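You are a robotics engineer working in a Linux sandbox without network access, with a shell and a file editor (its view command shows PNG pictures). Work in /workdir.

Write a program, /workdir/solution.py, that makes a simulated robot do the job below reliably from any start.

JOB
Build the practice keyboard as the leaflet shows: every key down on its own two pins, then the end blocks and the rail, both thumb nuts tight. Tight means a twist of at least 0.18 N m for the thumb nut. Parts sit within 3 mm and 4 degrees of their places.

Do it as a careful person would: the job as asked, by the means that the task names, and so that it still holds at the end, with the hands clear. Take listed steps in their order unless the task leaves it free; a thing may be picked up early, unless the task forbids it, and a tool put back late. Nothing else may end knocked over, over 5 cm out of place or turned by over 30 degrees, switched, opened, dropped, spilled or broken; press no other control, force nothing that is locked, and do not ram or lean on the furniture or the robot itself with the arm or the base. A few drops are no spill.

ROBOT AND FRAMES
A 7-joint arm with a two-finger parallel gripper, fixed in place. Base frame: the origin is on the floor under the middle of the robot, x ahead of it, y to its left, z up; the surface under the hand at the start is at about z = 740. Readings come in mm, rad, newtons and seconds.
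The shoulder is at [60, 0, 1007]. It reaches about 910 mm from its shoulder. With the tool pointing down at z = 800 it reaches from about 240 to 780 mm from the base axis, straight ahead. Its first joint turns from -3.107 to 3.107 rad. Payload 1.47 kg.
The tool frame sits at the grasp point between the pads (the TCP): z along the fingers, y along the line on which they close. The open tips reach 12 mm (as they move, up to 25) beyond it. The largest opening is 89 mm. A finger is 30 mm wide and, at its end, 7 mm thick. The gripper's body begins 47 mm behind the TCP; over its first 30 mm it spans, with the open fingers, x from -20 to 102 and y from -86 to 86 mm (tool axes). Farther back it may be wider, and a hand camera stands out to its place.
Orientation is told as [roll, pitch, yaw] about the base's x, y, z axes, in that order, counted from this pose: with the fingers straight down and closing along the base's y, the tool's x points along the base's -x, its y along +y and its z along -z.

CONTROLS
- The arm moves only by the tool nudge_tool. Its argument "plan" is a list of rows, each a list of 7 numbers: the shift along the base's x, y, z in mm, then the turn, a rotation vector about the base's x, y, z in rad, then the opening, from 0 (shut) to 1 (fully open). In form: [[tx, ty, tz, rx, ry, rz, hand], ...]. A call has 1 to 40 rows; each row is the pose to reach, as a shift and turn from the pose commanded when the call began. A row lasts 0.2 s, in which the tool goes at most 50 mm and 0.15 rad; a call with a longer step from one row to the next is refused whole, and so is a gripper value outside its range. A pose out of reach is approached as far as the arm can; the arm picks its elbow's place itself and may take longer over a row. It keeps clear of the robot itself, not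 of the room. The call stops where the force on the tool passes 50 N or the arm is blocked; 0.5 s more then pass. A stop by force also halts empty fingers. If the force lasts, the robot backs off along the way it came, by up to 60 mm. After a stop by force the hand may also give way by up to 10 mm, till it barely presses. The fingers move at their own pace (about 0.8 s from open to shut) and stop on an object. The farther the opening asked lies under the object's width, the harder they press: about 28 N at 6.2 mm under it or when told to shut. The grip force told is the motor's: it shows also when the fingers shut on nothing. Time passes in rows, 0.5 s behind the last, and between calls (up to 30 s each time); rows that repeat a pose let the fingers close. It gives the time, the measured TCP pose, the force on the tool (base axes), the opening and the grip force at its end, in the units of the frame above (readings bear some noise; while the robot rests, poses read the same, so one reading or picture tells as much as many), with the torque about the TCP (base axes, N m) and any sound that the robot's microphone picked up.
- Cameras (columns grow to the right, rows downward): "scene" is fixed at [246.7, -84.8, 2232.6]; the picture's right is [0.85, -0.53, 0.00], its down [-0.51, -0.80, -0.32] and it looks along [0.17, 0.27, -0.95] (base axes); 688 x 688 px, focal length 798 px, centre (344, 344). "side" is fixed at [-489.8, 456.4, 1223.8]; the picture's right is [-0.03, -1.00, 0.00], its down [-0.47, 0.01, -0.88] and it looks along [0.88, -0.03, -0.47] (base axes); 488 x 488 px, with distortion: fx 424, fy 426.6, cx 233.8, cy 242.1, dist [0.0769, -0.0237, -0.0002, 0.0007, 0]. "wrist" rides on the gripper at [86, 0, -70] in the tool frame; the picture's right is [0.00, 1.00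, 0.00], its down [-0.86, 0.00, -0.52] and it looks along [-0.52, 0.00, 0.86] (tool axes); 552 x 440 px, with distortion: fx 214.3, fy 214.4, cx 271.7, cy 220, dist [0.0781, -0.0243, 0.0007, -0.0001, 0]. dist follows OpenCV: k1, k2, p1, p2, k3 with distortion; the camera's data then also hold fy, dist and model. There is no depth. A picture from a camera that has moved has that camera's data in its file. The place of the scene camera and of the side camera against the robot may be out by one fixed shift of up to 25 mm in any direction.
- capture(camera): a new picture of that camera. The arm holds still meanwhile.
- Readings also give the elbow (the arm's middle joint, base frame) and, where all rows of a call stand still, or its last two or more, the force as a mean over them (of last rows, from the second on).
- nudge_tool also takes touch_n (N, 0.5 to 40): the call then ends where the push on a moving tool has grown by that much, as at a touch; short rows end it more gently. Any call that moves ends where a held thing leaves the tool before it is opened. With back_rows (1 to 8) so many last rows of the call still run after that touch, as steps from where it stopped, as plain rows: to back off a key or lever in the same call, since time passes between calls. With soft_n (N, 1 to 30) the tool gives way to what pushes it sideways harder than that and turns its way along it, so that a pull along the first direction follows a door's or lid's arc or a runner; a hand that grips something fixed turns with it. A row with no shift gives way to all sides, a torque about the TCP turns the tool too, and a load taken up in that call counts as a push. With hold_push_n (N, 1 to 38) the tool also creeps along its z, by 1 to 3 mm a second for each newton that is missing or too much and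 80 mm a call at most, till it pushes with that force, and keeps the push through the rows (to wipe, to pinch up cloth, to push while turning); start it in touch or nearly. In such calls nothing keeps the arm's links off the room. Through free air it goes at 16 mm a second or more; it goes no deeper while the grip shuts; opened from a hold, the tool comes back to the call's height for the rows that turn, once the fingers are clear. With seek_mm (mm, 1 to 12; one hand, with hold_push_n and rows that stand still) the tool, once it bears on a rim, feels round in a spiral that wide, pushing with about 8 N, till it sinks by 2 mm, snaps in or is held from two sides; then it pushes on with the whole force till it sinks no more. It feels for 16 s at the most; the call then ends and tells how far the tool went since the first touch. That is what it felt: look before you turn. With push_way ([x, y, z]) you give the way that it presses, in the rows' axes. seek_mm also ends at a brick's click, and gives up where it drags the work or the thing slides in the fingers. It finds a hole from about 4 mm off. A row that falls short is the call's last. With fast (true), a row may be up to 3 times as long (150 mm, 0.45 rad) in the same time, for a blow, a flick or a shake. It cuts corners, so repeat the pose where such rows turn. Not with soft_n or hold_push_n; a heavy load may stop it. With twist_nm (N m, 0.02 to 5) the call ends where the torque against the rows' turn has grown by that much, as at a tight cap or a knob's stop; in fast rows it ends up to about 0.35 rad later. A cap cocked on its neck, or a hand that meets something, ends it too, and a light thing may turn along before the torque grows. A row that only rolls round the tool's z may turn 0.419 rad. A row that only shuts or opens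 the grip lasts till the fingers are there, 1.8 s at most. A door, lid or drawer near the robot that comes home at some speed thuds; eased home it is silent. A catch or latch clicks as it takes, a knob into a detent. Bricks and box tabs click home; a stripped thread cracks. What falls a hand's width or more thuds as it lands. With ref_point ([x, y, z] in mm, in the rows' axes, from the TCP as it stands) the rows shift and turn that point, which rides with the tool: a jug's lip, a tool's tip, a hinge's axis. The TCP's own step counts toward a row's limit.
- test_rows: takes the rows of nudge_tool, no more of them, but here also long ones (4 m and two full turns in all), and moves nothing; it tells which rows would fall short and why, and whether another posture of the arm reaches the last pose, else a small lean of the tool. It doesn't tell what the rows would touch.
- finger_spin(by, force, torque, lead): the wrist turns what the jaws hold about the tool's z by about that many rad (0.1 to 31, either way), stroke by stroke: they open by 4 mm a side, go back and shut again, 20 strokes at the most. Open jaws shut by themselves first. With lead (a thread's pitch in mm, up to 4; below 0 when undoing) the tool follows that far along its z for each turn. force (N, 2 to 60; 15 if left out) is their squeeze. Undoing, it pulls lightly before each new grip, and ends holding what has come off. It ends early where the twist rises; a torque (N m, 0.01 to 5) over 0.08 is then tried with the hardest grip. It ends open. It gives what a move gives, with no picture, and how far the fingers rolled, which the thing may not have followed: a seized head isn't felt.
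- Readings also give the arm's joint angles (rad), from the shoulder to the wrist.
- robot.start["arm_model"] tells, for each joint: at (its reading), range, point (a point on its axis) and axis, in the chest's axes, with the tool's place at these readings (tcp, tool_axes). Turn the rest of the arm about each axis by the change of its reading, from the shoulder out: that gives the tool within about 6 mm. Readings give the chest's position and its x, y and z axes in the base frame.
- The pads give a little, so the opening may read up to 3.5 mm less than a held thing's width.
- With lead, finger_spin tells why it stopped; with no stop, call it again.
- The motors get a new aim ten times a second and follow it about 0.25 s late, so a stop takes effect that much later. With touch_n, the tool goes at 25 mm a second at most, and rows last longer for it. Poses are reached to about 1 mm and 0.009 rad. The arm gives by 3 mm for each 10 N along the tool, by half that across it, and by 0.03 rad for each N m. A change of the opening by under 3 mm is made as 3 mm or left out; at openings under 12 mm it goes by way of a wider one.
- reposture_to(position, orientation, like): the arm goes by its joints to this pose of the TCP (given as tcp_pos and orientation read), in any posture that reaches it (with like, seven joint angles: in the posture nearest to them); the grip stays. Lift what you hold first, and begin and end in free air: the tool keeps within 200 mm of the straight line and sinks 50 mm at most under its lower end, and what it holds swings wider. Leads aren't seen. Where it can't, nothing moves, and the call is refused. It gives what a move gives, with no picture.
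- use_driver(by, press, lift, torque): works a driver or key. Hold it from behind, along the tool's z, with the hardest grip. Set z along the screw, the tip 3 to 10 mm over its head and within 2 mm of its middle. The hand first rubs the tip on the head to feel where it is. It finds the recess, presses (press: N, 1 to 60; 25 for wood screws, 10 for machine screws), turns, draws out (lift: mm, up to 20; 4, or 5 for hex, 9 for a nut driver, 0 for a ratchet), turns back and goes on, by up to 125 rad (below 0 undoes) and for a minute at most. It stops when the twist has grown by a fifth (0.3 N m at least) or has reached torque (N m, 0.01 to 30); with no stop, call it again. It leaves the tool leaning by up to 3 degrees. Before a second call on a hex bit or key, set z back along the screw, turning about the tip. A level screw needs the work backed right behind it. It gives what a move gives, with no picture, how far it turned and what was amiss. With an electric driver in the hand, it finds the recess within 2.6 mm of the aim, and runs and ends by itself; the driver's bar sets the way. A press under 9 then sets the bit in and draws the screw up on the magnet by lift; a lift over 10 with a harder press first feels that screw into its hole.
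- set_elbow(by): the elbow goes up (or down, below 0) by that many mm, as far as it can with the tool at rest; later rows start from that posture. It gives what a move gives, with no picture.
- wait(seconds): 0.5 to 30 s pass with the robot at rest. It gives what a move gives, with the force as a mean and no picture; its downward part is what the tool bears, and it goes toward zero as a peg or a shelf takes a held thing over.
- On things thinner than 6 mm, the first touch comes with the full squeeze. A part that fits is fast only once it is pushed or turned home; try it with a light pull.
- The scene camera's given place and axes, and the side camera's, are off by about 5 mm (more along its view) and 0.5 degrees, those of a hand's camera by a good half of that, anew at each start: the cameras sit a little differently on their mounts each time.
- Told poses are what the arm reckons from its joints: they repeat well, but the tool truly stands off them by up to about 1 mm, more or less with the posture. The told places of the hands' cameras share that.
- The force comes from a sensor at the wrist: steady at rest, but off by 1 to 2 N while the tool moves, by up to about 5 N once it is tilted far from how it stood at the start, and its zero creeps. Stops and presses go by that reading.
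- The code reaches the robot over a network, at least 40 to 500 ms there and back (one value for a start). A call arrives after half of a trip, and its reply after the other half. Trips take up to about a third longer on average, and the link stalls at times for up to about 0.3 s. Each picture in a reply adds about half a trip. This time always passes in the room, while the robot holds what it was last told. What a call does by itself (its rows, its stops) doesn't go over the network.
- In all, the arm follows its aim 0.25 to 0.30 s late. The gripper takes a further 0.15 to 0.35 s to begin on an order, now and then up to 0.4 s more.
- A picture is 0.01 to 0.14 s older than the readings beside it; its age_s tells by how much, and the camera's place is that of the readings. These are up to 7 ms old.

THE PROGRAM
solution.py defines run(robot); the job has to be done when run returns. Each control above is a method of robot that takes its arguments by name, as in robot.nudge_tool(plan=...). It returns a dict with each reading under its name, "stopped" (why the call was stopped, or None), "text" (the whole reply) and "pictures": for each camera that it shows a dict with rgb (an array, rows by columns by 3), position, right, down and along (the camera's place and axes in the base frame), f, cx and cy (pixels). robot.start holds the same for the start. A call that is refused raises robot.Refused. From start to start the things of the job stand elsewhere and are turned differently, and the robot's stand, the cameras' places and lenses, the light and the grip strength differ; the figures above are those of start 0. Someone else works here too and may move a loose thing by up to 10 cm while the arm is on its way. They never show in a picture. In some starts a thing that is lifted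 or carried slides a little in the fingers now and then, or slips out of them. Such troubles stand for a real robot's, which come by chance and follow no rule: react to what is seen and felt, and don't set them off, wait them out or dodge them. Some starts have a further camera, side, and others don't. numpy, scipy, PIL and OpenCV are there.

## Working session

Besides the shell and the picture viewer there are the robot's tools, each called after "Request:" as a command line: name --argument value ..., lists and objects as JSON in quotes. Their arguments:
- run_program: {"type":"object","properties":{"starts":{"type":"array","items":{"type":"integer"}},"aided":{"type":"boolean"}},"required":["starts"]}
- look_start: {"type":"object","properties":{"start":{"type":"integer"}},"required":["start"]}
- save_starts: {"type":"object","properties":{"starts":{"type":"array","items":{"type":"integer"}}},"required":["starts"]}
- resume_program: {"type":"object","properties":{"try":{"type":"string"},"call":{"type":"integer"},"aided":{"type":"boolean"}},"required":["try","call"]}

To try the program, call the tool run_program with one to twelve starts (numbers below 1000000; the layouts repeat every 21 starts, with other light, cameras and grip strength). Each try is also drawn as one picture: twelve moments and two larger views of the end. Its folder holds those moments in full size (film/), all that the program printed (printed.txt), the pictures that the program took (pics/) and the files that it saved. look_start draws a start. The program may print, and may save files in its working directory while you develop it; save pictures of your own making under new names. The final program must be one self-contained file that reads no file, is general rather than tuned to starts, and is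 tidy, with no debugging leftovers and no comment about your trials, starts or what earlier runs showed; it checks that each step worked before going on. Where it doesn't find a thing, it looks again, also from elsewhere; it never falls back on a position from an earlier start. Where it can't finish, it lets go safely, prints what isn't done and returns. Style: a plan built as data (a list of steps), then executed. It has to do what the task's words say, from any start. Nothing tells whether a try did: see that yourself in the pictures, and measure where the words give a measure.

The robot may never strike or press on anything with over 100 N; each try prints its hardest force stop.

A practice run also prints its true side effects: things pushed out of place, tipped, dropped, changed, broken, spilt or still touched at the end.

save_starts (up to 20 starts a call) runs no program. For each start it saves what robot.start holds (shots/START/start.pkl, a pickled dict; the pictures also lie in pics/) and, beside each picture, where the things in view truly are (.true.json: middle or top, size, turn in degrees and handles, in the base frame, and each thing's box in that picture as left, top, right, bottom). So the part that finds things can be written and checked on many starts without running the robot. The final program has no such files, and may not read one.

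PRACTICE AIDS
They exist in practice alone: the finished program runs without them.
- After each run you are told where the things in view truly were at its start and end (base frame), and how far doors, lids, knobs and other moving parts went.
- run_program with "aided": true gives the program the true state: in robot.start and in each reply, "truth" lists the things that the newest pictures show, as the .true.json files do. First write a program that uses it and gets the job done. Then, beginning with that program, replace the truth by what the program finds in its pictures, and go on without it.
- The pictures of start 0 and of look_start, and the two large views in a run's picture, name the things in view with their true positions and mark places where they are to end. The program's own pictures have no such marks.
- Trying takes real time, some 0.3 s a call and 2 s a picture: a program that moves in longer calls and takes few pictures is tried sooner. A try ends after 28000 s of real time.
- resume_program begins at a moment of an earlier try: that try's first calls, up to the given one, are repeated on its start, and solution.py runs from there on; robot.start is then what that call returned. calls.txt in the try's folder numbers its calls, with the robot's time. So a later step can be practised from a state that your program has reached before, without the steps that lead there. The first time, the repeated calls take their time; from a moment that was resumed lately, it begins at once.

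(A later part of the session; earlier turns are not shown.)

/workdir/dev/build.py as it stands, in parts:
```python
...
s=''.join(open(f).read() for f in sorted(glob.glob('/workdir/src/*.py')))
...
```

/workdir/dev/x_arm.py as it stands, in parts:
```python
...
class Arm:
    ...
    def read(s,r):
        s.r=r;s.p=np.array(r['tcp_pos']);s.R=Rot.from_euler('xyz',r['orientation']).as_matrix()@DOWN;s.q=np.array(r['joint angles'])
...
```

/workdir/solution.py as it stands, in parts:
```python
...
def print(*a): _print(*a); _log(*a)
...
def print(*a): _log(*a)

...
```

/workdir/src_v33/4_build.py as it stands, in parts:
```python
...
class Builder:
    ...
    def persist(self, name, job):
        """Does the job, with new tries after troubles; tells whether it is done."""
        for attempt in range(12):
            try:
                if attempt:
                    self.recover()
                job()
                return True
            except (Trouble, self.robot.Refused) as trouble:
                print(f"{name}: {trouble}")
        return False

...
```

```bash
cd /workdir; sed -n 1,227p src/2_vision.py; sed -n 271,514p src/2_vision.py
```

```text
# ---------------------------------------------------------------------------- pictures

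# Means and spreads of log(red / green), log(blue / green), log(green), less those of the table.
COLOURS = {
    "green": [((0.0, 0.0, -0.05), (0.06, 0.06, 0.35)), ((0.02, -0.04, -0.9), (0.08, 0.1, 0.5)),
              ((-0.17, -0.11, -0.3), (0.1, 0.08, 0.4))],
    "ivory": [((0.22, 0.13, 0.58), (0.05, 0.06, 0.25))],
    "wood": [((0.37, -0.16, 0.25), (0.07, 0.09, 0.25)), ((0.28, -0.02, 0.6), (0.06, 0.06, 0.15))],
    "flank": [((0.36, -0.36, -0.7), (0.09, 0.14, 0.35))],
    "red": [((1.08, 0.22, -0.85), (0.17, 0.1, 0.3)), ((0.72, 0.22, -0.25), (0.12, 0.07, 0.2))],
    "black": [((0.21, 0.14, -1.1), (0.06, 0.1, 0.55))],
    "mahogany": [((0.58, 0.06, -0.9), (0.15, 0.1, 0.4)), ((0.38, 0.15, -0.15), (0.07, 0.06, 0.25))],
    "brass": [((0.52, -1.0, -0.1), (0.14, 0.32, 0.35)), ((0.25, -0.4, 0.7), (0.12, 0.25, 0.15))],
}

CELLS, GRID = 600, 4                # the table is mapped in so many cells of so many mm each way
SPOTS = np.array([spot for spot in lattice(np.arange(-400, 1100, GRID), np.arange(-1000, 1000, GRID))
                  if spot @ spot < 1080 ** 2])
REACHES = (6, 4, 2.5, 1.5, 1.5)     # within so many pixels an edge is looked for, round by round

# How far a part's pose may be off before it is measured, as for nudged().
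ON_TABLE = (6, 6, 1.0, 0.3, 0.3, 5)
ROUND_ON_TABLE = (6, 6, 1.0, 0.3, 0.3, 0.01)
LYING = (4, 4, 0.3, 0.1, 0.1, 3)
ON_BED = (3, 3, 0.7, 0.05, 0.05, 1.5)
IN_SEAT = (2, 2, 0.7, 0.3, 0.3, 1.5)
FIRM_IN_JAWS = (0.8, 2, 0.3, 0.2, 0.5, 1)
LOOSE_IN_JAWS = (0.8, 4, 2, 4, 0.7, 1)


def cells(spots):
    """The index of the spots in a map of the table."""
    return tuple(np.moveaxis(np.clip(np.round(spots / GRID).astype(int) + CELLS // 2, 0, CELLS - 1), -1, 0))


def log_colours(rgb):
    logs = np.log(cv2.GaussianBlur(rgb.astype(np.float32), (0, 0), 0.6) + 6)
    return np.dstack([logs[..., 0] - logs[..., 1], logs[..., 2] - logs[..., 1], logs[..., 1]])


def table_colour(rgb):
    """The green of the table in this picture, against which all other colours are told."""
    colours = log_colours(rgb).reshape(-1, 3)
    lit = colours[colours[:, 2] > 3.7]
    limit = min(np.percentile(lit[:, 0], 8) + 0.07, -0.02)
    return np.median(lit[lit[:, 0] < limit], axis=0)


def told_pose(picture):
    axes = np.column_stack([picture["right"], picture["down"], picture["along"]])
    return pose(picture["position"], turn_of(axes))


def sample(image, uv):
    """The image at the pixel places uv; 0 outside of it."""
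    flat_uv = uv.reshape(-1, 2).astype(np.float32)
    count = len(flat_uv)
    flat_uv = np.vstack([flat_uv, np.zeros((1024 - count % 1024, 2), np.float32)]).reshape(-1, 1024, 2)
    values = cv2.remap(image, flat_uv, None, cv2.INTER_LINEAR)
    return values.reshape(-1, *image.shape[2:])[:count].reshape(uv.shape[:-1] + image.shape[2:])


def hidden(points, eye, boxes):
    """Which of the points are hidden from the eye by the boxes (all in one frame)."""
    rays = eye - points
    rays = np.where(np.abs(rays) < 1e-9, 1e-9, rays)
    covered = np.zeros(len(points), bool)
    for box in boxes:
        low, high = np.reshape(box, (3, 2)).T
        a, b = (low + 0.05 - points) / rays, (high - 0.05 - points) / rays
        enter, leave = np.minimum(a, b).max(1), np.maximum(a, b).min(1)
        covered |= (leave > np.maximum(enter, 0)) & (enter < 1)
    return covered


class View:
    """A picture with the pose of its camera and the solids that are known to be in its way."""

    def __init__(self, picture, camera, green, tool=None):
        self.image = picture["rgb"].astype(np.float32)
        self.camera, self.tool = camera, tool
        self.focal = np.array([picture["f"], picture.get("fy", picture["f"])])
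        self.centre = np.array([picture["cx"], picture["cy"]]) - 0.45
        self.lens = np.array(picture.get("dist", np.zeros(5)), float)
        self.solids = []                                    # (pose, boxes)
        self.colours = log_colours(picture["rgb"]) - green.astype(np.float32)
        likely = {name: sum(np.exp(-0.5 * (((self.colours - np.float32(mean)) / np.float32(spread)) ** 2).sum(2))
                            for mean, spread in modes) for name, modes in COLOURS.items()}
        total = sum(likely.values()) + 1e-4
        self.chance = {name: value / total for name, value in likely.items()}
        self.chance["dot"] = 1 - self.chance["ivory"]
        brightness = self.colours[..., 2]
        around = cv2.dilate(brightness, np.ones((9, 9), np.uint8))
        self.chance["hole"] = np.clip((around - brightness) / 0.5, 0, 1) * (brightness < -0.4)

    def pixels(self, seen):
        """The pixel places of points that are given in the camera's frame."""
        depth = np.maximum(seen[..., 2], 1e-3)
        x, y = seen[..., 0] / depth, seen[..., 1] / depth
        r2 = np.minimum(x * x + y * y, 3.2)
        k1, k2, p1, p2, k3 = self.lens
        gain = 1 + r2 * (k1 + r2 * (k2 + r2 * k3))
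        bent = np.stack([x * gain + 2 * p1 * x * y + p2 * (r2 + 2 * x * x),
                         y * gain + p1 * (r2 + 2 * y * y) + 2 * p2 * x * y], -1)
        return np.clip(bent * self.focal + self.centre, -1e4, 1e4)

    def project(self, points):
        return self.pixels(apply(inv(self.camera), points))

    def shows(self, points):
        uv = self.project(points)
        free = (uv > 3).all(1) & (uv < np.array(self.image.shape[1::-1]) - 4).all(1)
        for T, boxes in self.solids:
            back = inv(T)
            free &= ~hidden(apply(back, points), apply(back, self.camera[:3, 3]), boxes)
        return free

    def chance_at(self, colour, points):
        if colour.startswith("not "):
            return 1 - self.chance_at(colour[4:], points)
        return sample(self.chance[colour], self.project(points))


def match(view, probes, places, level):
    """How well the probes fit at each of the places (x, y, yaw): from 0 to 1."""
    cos, sin = np.cos(places[:, 2:3]), np.sin(places[:, 2:3])
    score = np.ones(len(places))
    for colour, points in probes:
        x, y, z = points.T
        world = np.stack([places[:, :1] + cos * x - sin * y, places[:, 1:2] + sin * x + cos * y,
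                          np.broadcast_to(level + z, (len(places), len(z)))], -1)
        score *= 0.02 + view.chance_at(colour, world.astype(np.float32)).mean(1)
    return score ** (1 / len(probes))


def polish(view, probes, place, level, steps=((3, 0.04), (2, 0.025), (1.5, 0.015), (1, 0.01), (0.7, 0.005))):
    """Climbs to the best match near a place, by steps of (shift, turn)."""
    for shift, turn in steps:
        places = place + lattice(*[np.arange(-2, 3)] * 3) * (shift, shift, turn)
        scores = match(view, probes, places, level)
        weights = np.exp((scores - scores.max()) / 0.004)
        place = weights @ places / weights.sum()
    return scores.max(), place


def search(view, shape, level, spots):
    """The poses at which the shape lies on the table, with its anchor among the spots; best first."""
    colour, anchor_y = shape.anchor
    spots = spots[view.chance_at(colour, on_level(spots, level + shape.height)) > 0.45]
    spots = spots[::len(spots) // 2500 + 1]
    yaws = np.zeros(1) if shape is THUMB_NUT else np.arange(0, 2 * np.pi if anchor_y else np.pi, np.radians(5))
    if shape is THUMB_NUT:
        spots = (spots[:, None] + lattice((-4, 4), (-4, 4))).reshape(-1, 2)
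    if not len(spots):
        return []
    places = np.vstack([np.c_[spots + anchor_y * np.array([np.sin(yaw), -np.cos(yaw)]), np.full(len(spots), yaw)]
                        for yaw in yaws])
    rough = [(name, points[::len(points) // 6 + 1]) for name, points in shape.probes]
    scores = np.concatenate([match(view, rough, chunk, level) for chunk in np.array_split(places, len(yaws))])
    anchors = np.tile(spots, (len(yaws), 1))
    found = []
    for _ in range(30):
        best = scores.argmax()
        if scores[best] < 0.6 * shape.least_match:
            break
        scores[norm(anchors - anchors[best], axis=1) < max(16, shape.width)] = 0
        score, (x, y, yaw) = polish(view, shape.probes, places[best], level)
        if score > shape.least_match:
            found.append((score, flat(x, y, level, yaw)))
    kept = []
    for score, T in sorted(found, key=lambda hit: -hit[0]):
        offsets = [np.abs(apply(inv(other), T[:3, 3])) for _, other in kept]
        if all(x > 15 or y > shape.half_length + 8 for x, y, _ in offsets):
            kept.append((score, T))
    return kept


def search_bed(view, keyboard, level, spots):
    """The best match and pose of the keyboard, as far as it is built, among the spots."""
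    faces = [(colour, np.array(corners)) for colour, corners, *_ in keyboard.faces]
    groups = {}
    for x, y in lattice(np.arange(-122, 123, 6.1), np.arange(-95, 96, 9.5)):
        depths = [cv2.pointPolygonTest(corners[:, :2].astype(np.float32), (x, y), True) for _, corners in faces]
        over = [(corners[0, 2], -depth, colour) for depth, (colour, corners) in zip(depths, faces) if depth > -2]
        z, outside, colour = max(over)
        if outside < -3:
            groups.setdefault((colour, y > 0), []).append((x, y, z))
    rim = np.vstack([lattice((-140, 140), np.linspace(-90, 90, 5), [BOARD_TOP]),
                     lattice(np.linspace(-110, 110, 5), (-113, 113), [BOARD_TOP])])
    chance = np.random.default_rng(0)
    probes = [(colour, chance.permutation(points)[:40]) for (colour, _), points in groups.items() if len(points) > 12]
    probes += [("green", chance.permutation(rim))] * 2
    rough = [(colour, points[:7]) for colour, points in probes[:-1]]
    places = np.vstack([np.c_[spots, np.full(len(spots), yaw)] for yaw in np.arange(0, 2 * np.pi, 0.09)])
    scores = np.concatenate([match(view, rough, chunk, level) for chunk in np.array_split(places, 70)])
    steps = ((5, 0.05), (3, 0.025), (2, 0.015), (1, 0.01))
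    score, (x, y, yaw) = max((polish(view, probes, places[i], level, steps) for i in np.argsort(-scores)[:5]),
                             key=lambda hit: hit[0])
    return score, flat(x, y, level, yaw)


def name_white_key(view, T):
    """Which white key lies at T, by the hue of its dot and by its outline, and its pose."""
    guesses = []
    for key in WHITE_KEYS.values():
        place, share = refine(view, key, T, ON_TABLE, (4, 2.5, 1.5))
        head, hue = key.dot
        dot, ivory = (np.median(sample(view.colours, view.project(apply(place, spots))), axis=0)
                      for spots in (disc(head, -73.3, 20, 6.2, 16), lattice((-2, 2), np.linspace(-55, 35, 8), [20])))
        red, blue, _ = dot - ivory
        misfit = abs(wrap(np.arctan2(blue, red) - np.radians(hue))) - 2.5 * share
        guesses.append((misfit, key, levelled(place, T[2, 3])))
    return min(guesses, key=lambda guess: guess[0])[1:]


def find_parts(view, shapes, level, spots):
    """The parts of these shapes that lie on the table among the spots, as (shape, pose)."""
    parts = []
    if any(shape.dot for shape in shapes):
        parts += [name_white_key(view, T) for _, T in search(view, WHITE_KEY, level, spots)]
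    for shape in shapes:
        if not shape.dot:
            parts += [(shape, T) for _, T in search(view, shape, level, spots)]
    return [(shape, T) for shape, T in parts if shape in shapes]



def trace(view, shape, T, reach):
    """Finds the shape's edges within reach pixels of where the pose T puts them.

    Gives the rim points found, their pixel places and normals, and how many were looked for.
    """
    visible = in_sight(view, shape, T)
    points, colours = shape.rim[visible], shape.rim_colour[visible]
    if not len(points):
        return points, np.zeros((0, 2)), np.zeros((0, 2)), 0
    uv = view.project(apply(T, points))
    along = view.project(apply(T, points + shape.rim_along[visible])) - uv
    along /= norm(along, axis=1, keepdims=True) + 1e-9
    outward = along[:, ::-1] * (-1, 1)
    offsets = np.arange(-reach - 2.5, reach + 2.51, 0.25)
    line = uv[:, None] + offsets[:, None] * outward[:, None]
    profile = sum(sample(view.image, line + k * along[:, None]) for k in (-0.8, 0, 0.8)) / 3
    slope = norm(profile[:, 4:] - profile[:, :-4], axis=2)
    offsets, line = offsets[2:-2], line[:, 2:-2]
    fitting = np.zeros_like(slope)
    for colour in set(colours):
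        rows = colours == colour
        sides = line[rows] + np.reshape((-1.8, 1.8), (2, 1, 1, 1)) * outward[rows, None]
        if colour == "hole":
            # Anything may show in a hole; its rim is the edge that has the part's own top outside.
            top = np.median(sample(view.image, uv[rows] + 3 * outward[rows]), axis=0)
            inner, outer = norm(sample(view.image, sides) - top, axis=3) + 2
            fitting[rows] = (inner / (inner + outer)) ** 4
        else:
            inner, outer = sample(view.chance[colour], sides)
            fitting[rows] = (0.1 + inner) * (1.4 - outer)
    peak = (slope >= np.roll(slope, 1, 1)) & (slope >= np.roll(slope, -1, 1)) & (np.abs(offsets) <= reach)
    merit = peak * np.sqrt(slope) * fitting * np.exp(-0.5 * (offsets / reach) ** 2)
    rows, best = np.arange(len(points)), merit.argmax(1)
    top = slope[rows, best]
    weight = np.maximum(slope - 0.5 * top[:, None], 0) * (np.abs(offsets - offsets[best, None]) <= 1.5)
    shift = weight @ offsets / (weight.sum(1) + 1e-9)
    good = (top > 4) & (merit[rows, best] > 0)
    return points[good], (uv + shift[:, None] * outward)[good], outward[good], len(points)


def adjust(views, shape, arrange, spread, reaches):
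    """Fits numbers x, expected within spread of 0, to the shape's edges in the views.

    arrange(x) puts the views' cameras in place and gives the shape's pose. The answer is that
    pose, x, and the share of the visible edges that were found where the fit puts them.
    """
    spread = np.array(spread, float)
    scaled = np.zeros(len(spread))

    def misses(scaled):
        T = arrange(scaled * spread)
        return np.concatenate([((view.project(apply(T, points)) - uv) * outward).sum(1)
                               for view, (points, uv, outward, _) in zip(views, edges)])

    def costs(scaled):
        miss = misses(scaled) / max(0.35, reach / 5)
        return np.r_[0.6 * np.sign(miss) * np.sqrt(np.log1p(miss ** 2)), scaled]

    for reach in reaches:
        edges = [trace(view, shape, arrange(scaled * spread), reach) for view in views]
        scaled = least_squares(costs, scaled, max_nfev=10).x
    looked_for = sum(count for *_, count in edges)
    share = (np.abs(misses(scaled)) < 0.8).sum() / max(looked_for, 25)
    return arrange(scaled * spread), scaled * spread, share


def refine(view, shape, T, spread, reaches=REACHES):
    """The shape's pose near T from its edges, and the share of them that fit."""
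    T, _, share = adjust([view], shape, lambda x: T @ nudged(x), spread, reaches)
    return T, share


# ---------------------------------------------------------------------------- parts in any pose

# The colours that a surface may show, lit or in the shade, and how much each counts.
LOOKS = {
    "green": {"green": 1}, "wood": {"wood": 1, "flank": 1, "black": 0.2}, "ivory": {"ivory": 1, "black": 0.3},
    "red": {"red": 1, "mahogany": 0.6}, "black": {"black": 1}, "brass": {"brass": 1, "flank": 0.5},
    "mahogany": {"mahogany": 1, "red": 0.8, "black": 0.4}, "hole": {"hole": 1}, "dot": {"dot": 1, "ivory": 0.5},
}

# For each stage of a hunt: its step, its skin points, the poses kept, and their turns and rolls that are tried next.
HUNT_STAGES = ((3, 250, 12, (1, 1)), (2, 700, 2, (2, 8)), (3, 500, 8, (1, 1)),
               (1.5, 1000, 3, (1, 1)), (1, 4000, 1, (1, 1)))


class Clues:
    """Tells for each pixel of a view how much better a colour explains it than the known things do."""

    def __init__(self, view, points, colours):
        """points: the known surfaces; where their colours are not among LOOKS, anything may show."""
        self.view = view
        height, width = view.image.shape[:2]
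        seen = apply(inv(view.camera), points)
        u, v = (view.pixels(seen) / 3).astype(int).T
        order = np.argsort(-seen[:, 2])
        order = order[((seen[:, 2] > 30) & (u >= 0) & (v >= 0) & (u <= width // 3) & (v <= height // 3))[order]]
        drawn = np.full((height // 3 + 1, width // 3 + 1), "", object)
        drawn[v[order], u[order]] = colours[order]
        depth = np.full(drawn.shape, 1e4, np.float32)
        depth[v[order], u[order]] = seen[order, 2]
        self.depth = np.kron(cv2.medianBlur(depth, 3), np.ones((3, 3), np.float32))[:height, :width]

        def about(name, blur):
            there = np.kron(drawn == name, np.ones((3, 3), np.float32))[:height, :width]
            return np.minimum((1 + blur) * cv2.GaussianBlur(there, (0, 0), blur), 1)

        fit = {name: sum(weight * view.chance[colour] for colour, weight in looks.items())
               for name, looks in LOOKS.items()}
        unknown = cv2.erode(about("", 1), np.ones((7, 7)))
        known = np.max([about(name, 3 if name == "green" else 0.8) * fit[name] for name in LOOKS]
                       + [about("any", 2), unknown], 0)
        clear = np.zeros((height, width), np.uint8)
        clear[2:-2, 2:-2] = 1
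        for T, boxes in view.solids:
            for box in grown(boxes, 1):
                corners = apply(inv(view.camera) @ T, box_points(box, 12))
                ahead = corners[corners[:, 2] > 10]
                if len(ahead) > 2:
                    cv2.fillConvexPoly(clear, cv2.convexHull(view.pixels(ahead).astype(np.int32)), 0)
        self.gain = np.float32([clear * np.log((0.1 + fit[name]) / (0.1 + known)) for name in LOOKS])

    def for_any_of(self, shape, points):
        """How much the pixels at these points speak for some colour of the shape."""
        kinds = [i for i, name in enumerate(LOOKS) if name in set(shape.skin[2]) - {"hole", "dot"}]
        return sample(cv2.GaussianBlur(self.gain[kinds].max(0), (0, 0), 2), self.view.project(points))


class Hunt:
    """Looks for a part that may lie in any way, by the clues of several views and the relief under it."""

    def __init__(self, clues, shape, relief, level):
        self.clues, self.shape, self.relief, self.level = clues, shape, relief, level
        self.solid = cv2.erode(np.float32(relief), np.ones((3, 3)))
        self.kinds = np.array([list(LOOKS).index(colour) for colour in shape.skin[2]])
        self.middle = pose((0, 0, shape.height / 2))

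    def support(self, poses, count):
        """How much speaks for the part at each of the poses, by so many points of its skin."""
        points, normals = (np.float32(values[:count]) for values in self.shape.skin[:2])

        def placed(frames):
            turns = np.float32(frames[:, :3, :3]).transpose(0, 2, 1)
            return points @ turns + np.float32(frames[:, None, :3, 3]), normals @ turns

        world, _ = placed(poses)
        total = -np.clip((self.solid[cells(world[..., :2])] - world[..., 2] - 1.5) / 6, 0, 1).mean(1)
        for clue in self.clues:
            seen, outward = placed(inv(clue.view.camera) @ poses)
            facing = np.maximum(-np.einsum("ijk,ijk->ij", outward, seen), 0) / norm(seen, axis=2)
            last = np.array(clue.depth.shape[::-1]) - 1
            u, v = np.clip(clue.view.pixels(seen) + 0.5, 0, last).astype(int).transpose(2, 0, 1)
            gain = clue.gain[self.kinds[:count], v, u] * (seen[..., 2] < clue.depth[v, u] + 6)
            total += (facing * gain).mean(1) / len(self.clues)
        return 4 * total

    def climb(self, T, spread, count):
        """The best supported pose near T, and its support."""
        chance, middle = np.random.default_rng(0), self.middle
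        swing = 96 / self.shape.half_length
        spread = spread * np.array([1, 1.5, 1, swing, 6, swing])
        for _ in range(7):
            steps = chance.normal(size=(40, 6)) * spread
            steps = np.vstack([steps, -steps])
            scores = self.support(T @ middle @ np.array([nudged(step) for step in steps]) @ inv(middle), count)
            best = steps[np.argsort(-scores)[:12]]
            T = T @ middle @ nudged(best.mean(0)) @ inv(middle)
            spread = 0.5 * spread + 0.45 * np.sqrt((best ** 2).mean(0))
        return self.support(T[None], count)[0], T

    def likely_axes(self, near):
        """Poses whose y axes run where the views show something as long as the part."""
        step, reach = 4, 50
        length = int(0.9 * self.shape.half_length / step) * (self.shape is not THUMB_NUT)
        heights = np.arange(7, 92, 6)
        across = np.arange(-reach - length, reach + length + 1) * step
        grid = np.stack(np.meshgrid(near[0, 3] + across, near[1, 3] + across, self.level + heights, indexing="ij"), -1)
        volume = np.moveaxis(sum(clue.for_any_of(self.shape, grid) for clue in self.clues), 2, 0).copy()
        shares, size = np.linspace(-1, 1, 11), 2 * reach + 1
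        rods = list(product(np.arange(0, np.pi, 0.07) if length else [0], *[range(0, len(heights), 2)] * 2))
        best, which = np.full((size, size), -np.inf), np.zeros((size, size), int)
        for index, (yaw, front, rear) in enumerate(rods):
            if length or front == rear:
                offsets = np.c_[np.interp(shares, (-1, 1), (front, rear)),
                                length * (1 + np.outer(shares, (-np.sin(yaw), np.cos(yaw))))]
                score = sum(volume[k, i:i + size, j:j + size] for k, i, j in np.round(offsets).astype(int))
                which[score > best] = index
                best = np.maximum(best, score)
        for _ in range(5):
            i, j = np.unravel_index(best.argmax(), best.shape)
            best[max(i - 5, 0):i + 6, max(j - 5, 0):j + 6] = -np.inf
            yaw, front, rear = rods[which[i, j]]
            pitch = np.arctan2(heights[rear] - heights[front], 2 * length * step)
            yield flat(*grid[i + length, j + length, (front + rear) // 2], yaw) @ pose(turn=(pitch, 0, 0))

    def likely_falls(self, near):
        """The best supported of many poses in which a part that fell from the pose near may lie on the relief."""
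        chance, count = np.random.default_rng(0), 30000
        scatter = chance.normal(size=(3, count)) * chance.choice((0.4, 1, 2), count)
        middles, yaws = near[:2, 3] + 25 * scatter[:2].T, yaw_of(near) + 0.3 * scatter[2]
        along = np.linspace(-1, 1, 31) * self.shape.half_length
        under = self.relief[cells(middles[:, None] + along[:, None] * np.c_[-np.sin(yaws), np.cos(yaws)][:, None])]
        slopes = np.linspace(-0.3, 0.3, 13)
        heights = np.array([(under - slope * along).max(1) for slope in slopes])
        pitches = slopes[heights.argmin(0)] + chance.normal(0, 0.04, count)
        rolls = chance.integers(0, 8, count) * np.pi / 4
        poses = np.tile(np.eye(4), (count, 1, 1))
        poses[:, :3, :3] = Rotation.from_euler("ZXY", np.c_[yaws, pitches, rolls]).as_matrix()
        poses[:, :3, 3] = np.c_[middles, heights.min(0) + self.shape.height / 2 + chance.uniform(-10, 4, count)]
        poses = poses @ inv(self.middle)
        for keep, points in ((1500, 100), (30, 500)):
            scores = np.concatenate([self.support(chunk, points) for chunk in np.array_split(poses, 20)])
            poses = poses[np.argsort(-scores)[:keep]]
        return list(poses)

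    def best_about(self, near):
        """The best supported pose about the pose near, and its support."""
        def turned(turns, rolls):
            return [flat(0, 0, 0, turn) @ pose(turn=(0, roll, 0)) @ inv(self.middle)
                    for turn, roll in 2 * np.pi * lattice(range(turns), range(rolls)) / (turns, rolls)]

        turns = 4 if self.shape is THUMB_NUT else 2
        guesses = [axis @ way for axis in self.likely_axes(near) for way in turned(turns, 4)]
        guesses += [near] + self.likely_falls(near)
        for spread, count, keep, ways in HUNT_STAGES:
            found = sorted((self.climb(T, spread, count) for T in guesses), key=lambda hit: -hit[0])
            distinct = []
            for _, T in found:
                if len(distinct) < keep and all(self.shape.distance(T, other) > 5 for other in distinct):
                    distinct.append(T)
            guesses = [T @ self.middle @ way for T in distinct for way in turned(*ways)]
        return found[0]


def tell_way_up(views, shape, T, level):
    """The pose of a part of one colour that lies on the table about T, by the edges of its upper face."""
    x, y, _ = apply(T, (0, 0, shape.height / 2))
    fits = []
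    for (k, faces), turn in product({0: shape.faces, **shape.other_faces}.items(), (0, np.pi)):
        place = flat(x, y, level, np.arctan2(-T[0, 1], T[1, 1]) + turn)
        fits.append(adjust(views, Shape(shape.name, shape.stuff, shape.boxes, faces),
                           lambda v: place @ nudged(v) @ shape.lying[k], LYING, REACHES))
    return max(fits, key=lambda fit: fit[2])[0]
```

```bash
cd /workdir; python3 - <<'E'
p='src/4_build.py'; s=open(p).read()
a='''            except (Trouble, self.robot.Refused) as trouble:
                print(f"{name}: {trouble}")'''
b='''            except Exception as trouble:                    # a refused call or an unreadable picture too
                print(f"{name}: {trouble}")'''
assert a in s; s=s.replace(a,b)
a='''            except (Trouble, self.robot.Refused) as trouble:
                print(f"withdrawal: {trouble}")'''
b='''            except Exception as trouble:
                print(f"withdrawal: {trouble}")'''
assert a in s; s=s.replace(a,b)
open(p,'w').write(s)
E
python3 dev/build.py; awk 'length>120' solution.py; python3 -m pyflakes solution.py 2>&1 | head; grep -nE "open\(|pickle|_log|truth|start [0-9]|TODO|debug" solution.py; wc solution.py; mkdir -p src_v35; cp src/*.py src_v35/; cp solution.py solution_v35.py
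```

```text
python3.13: No module named pyflakes
  2164  13668 111428 solution.py
```

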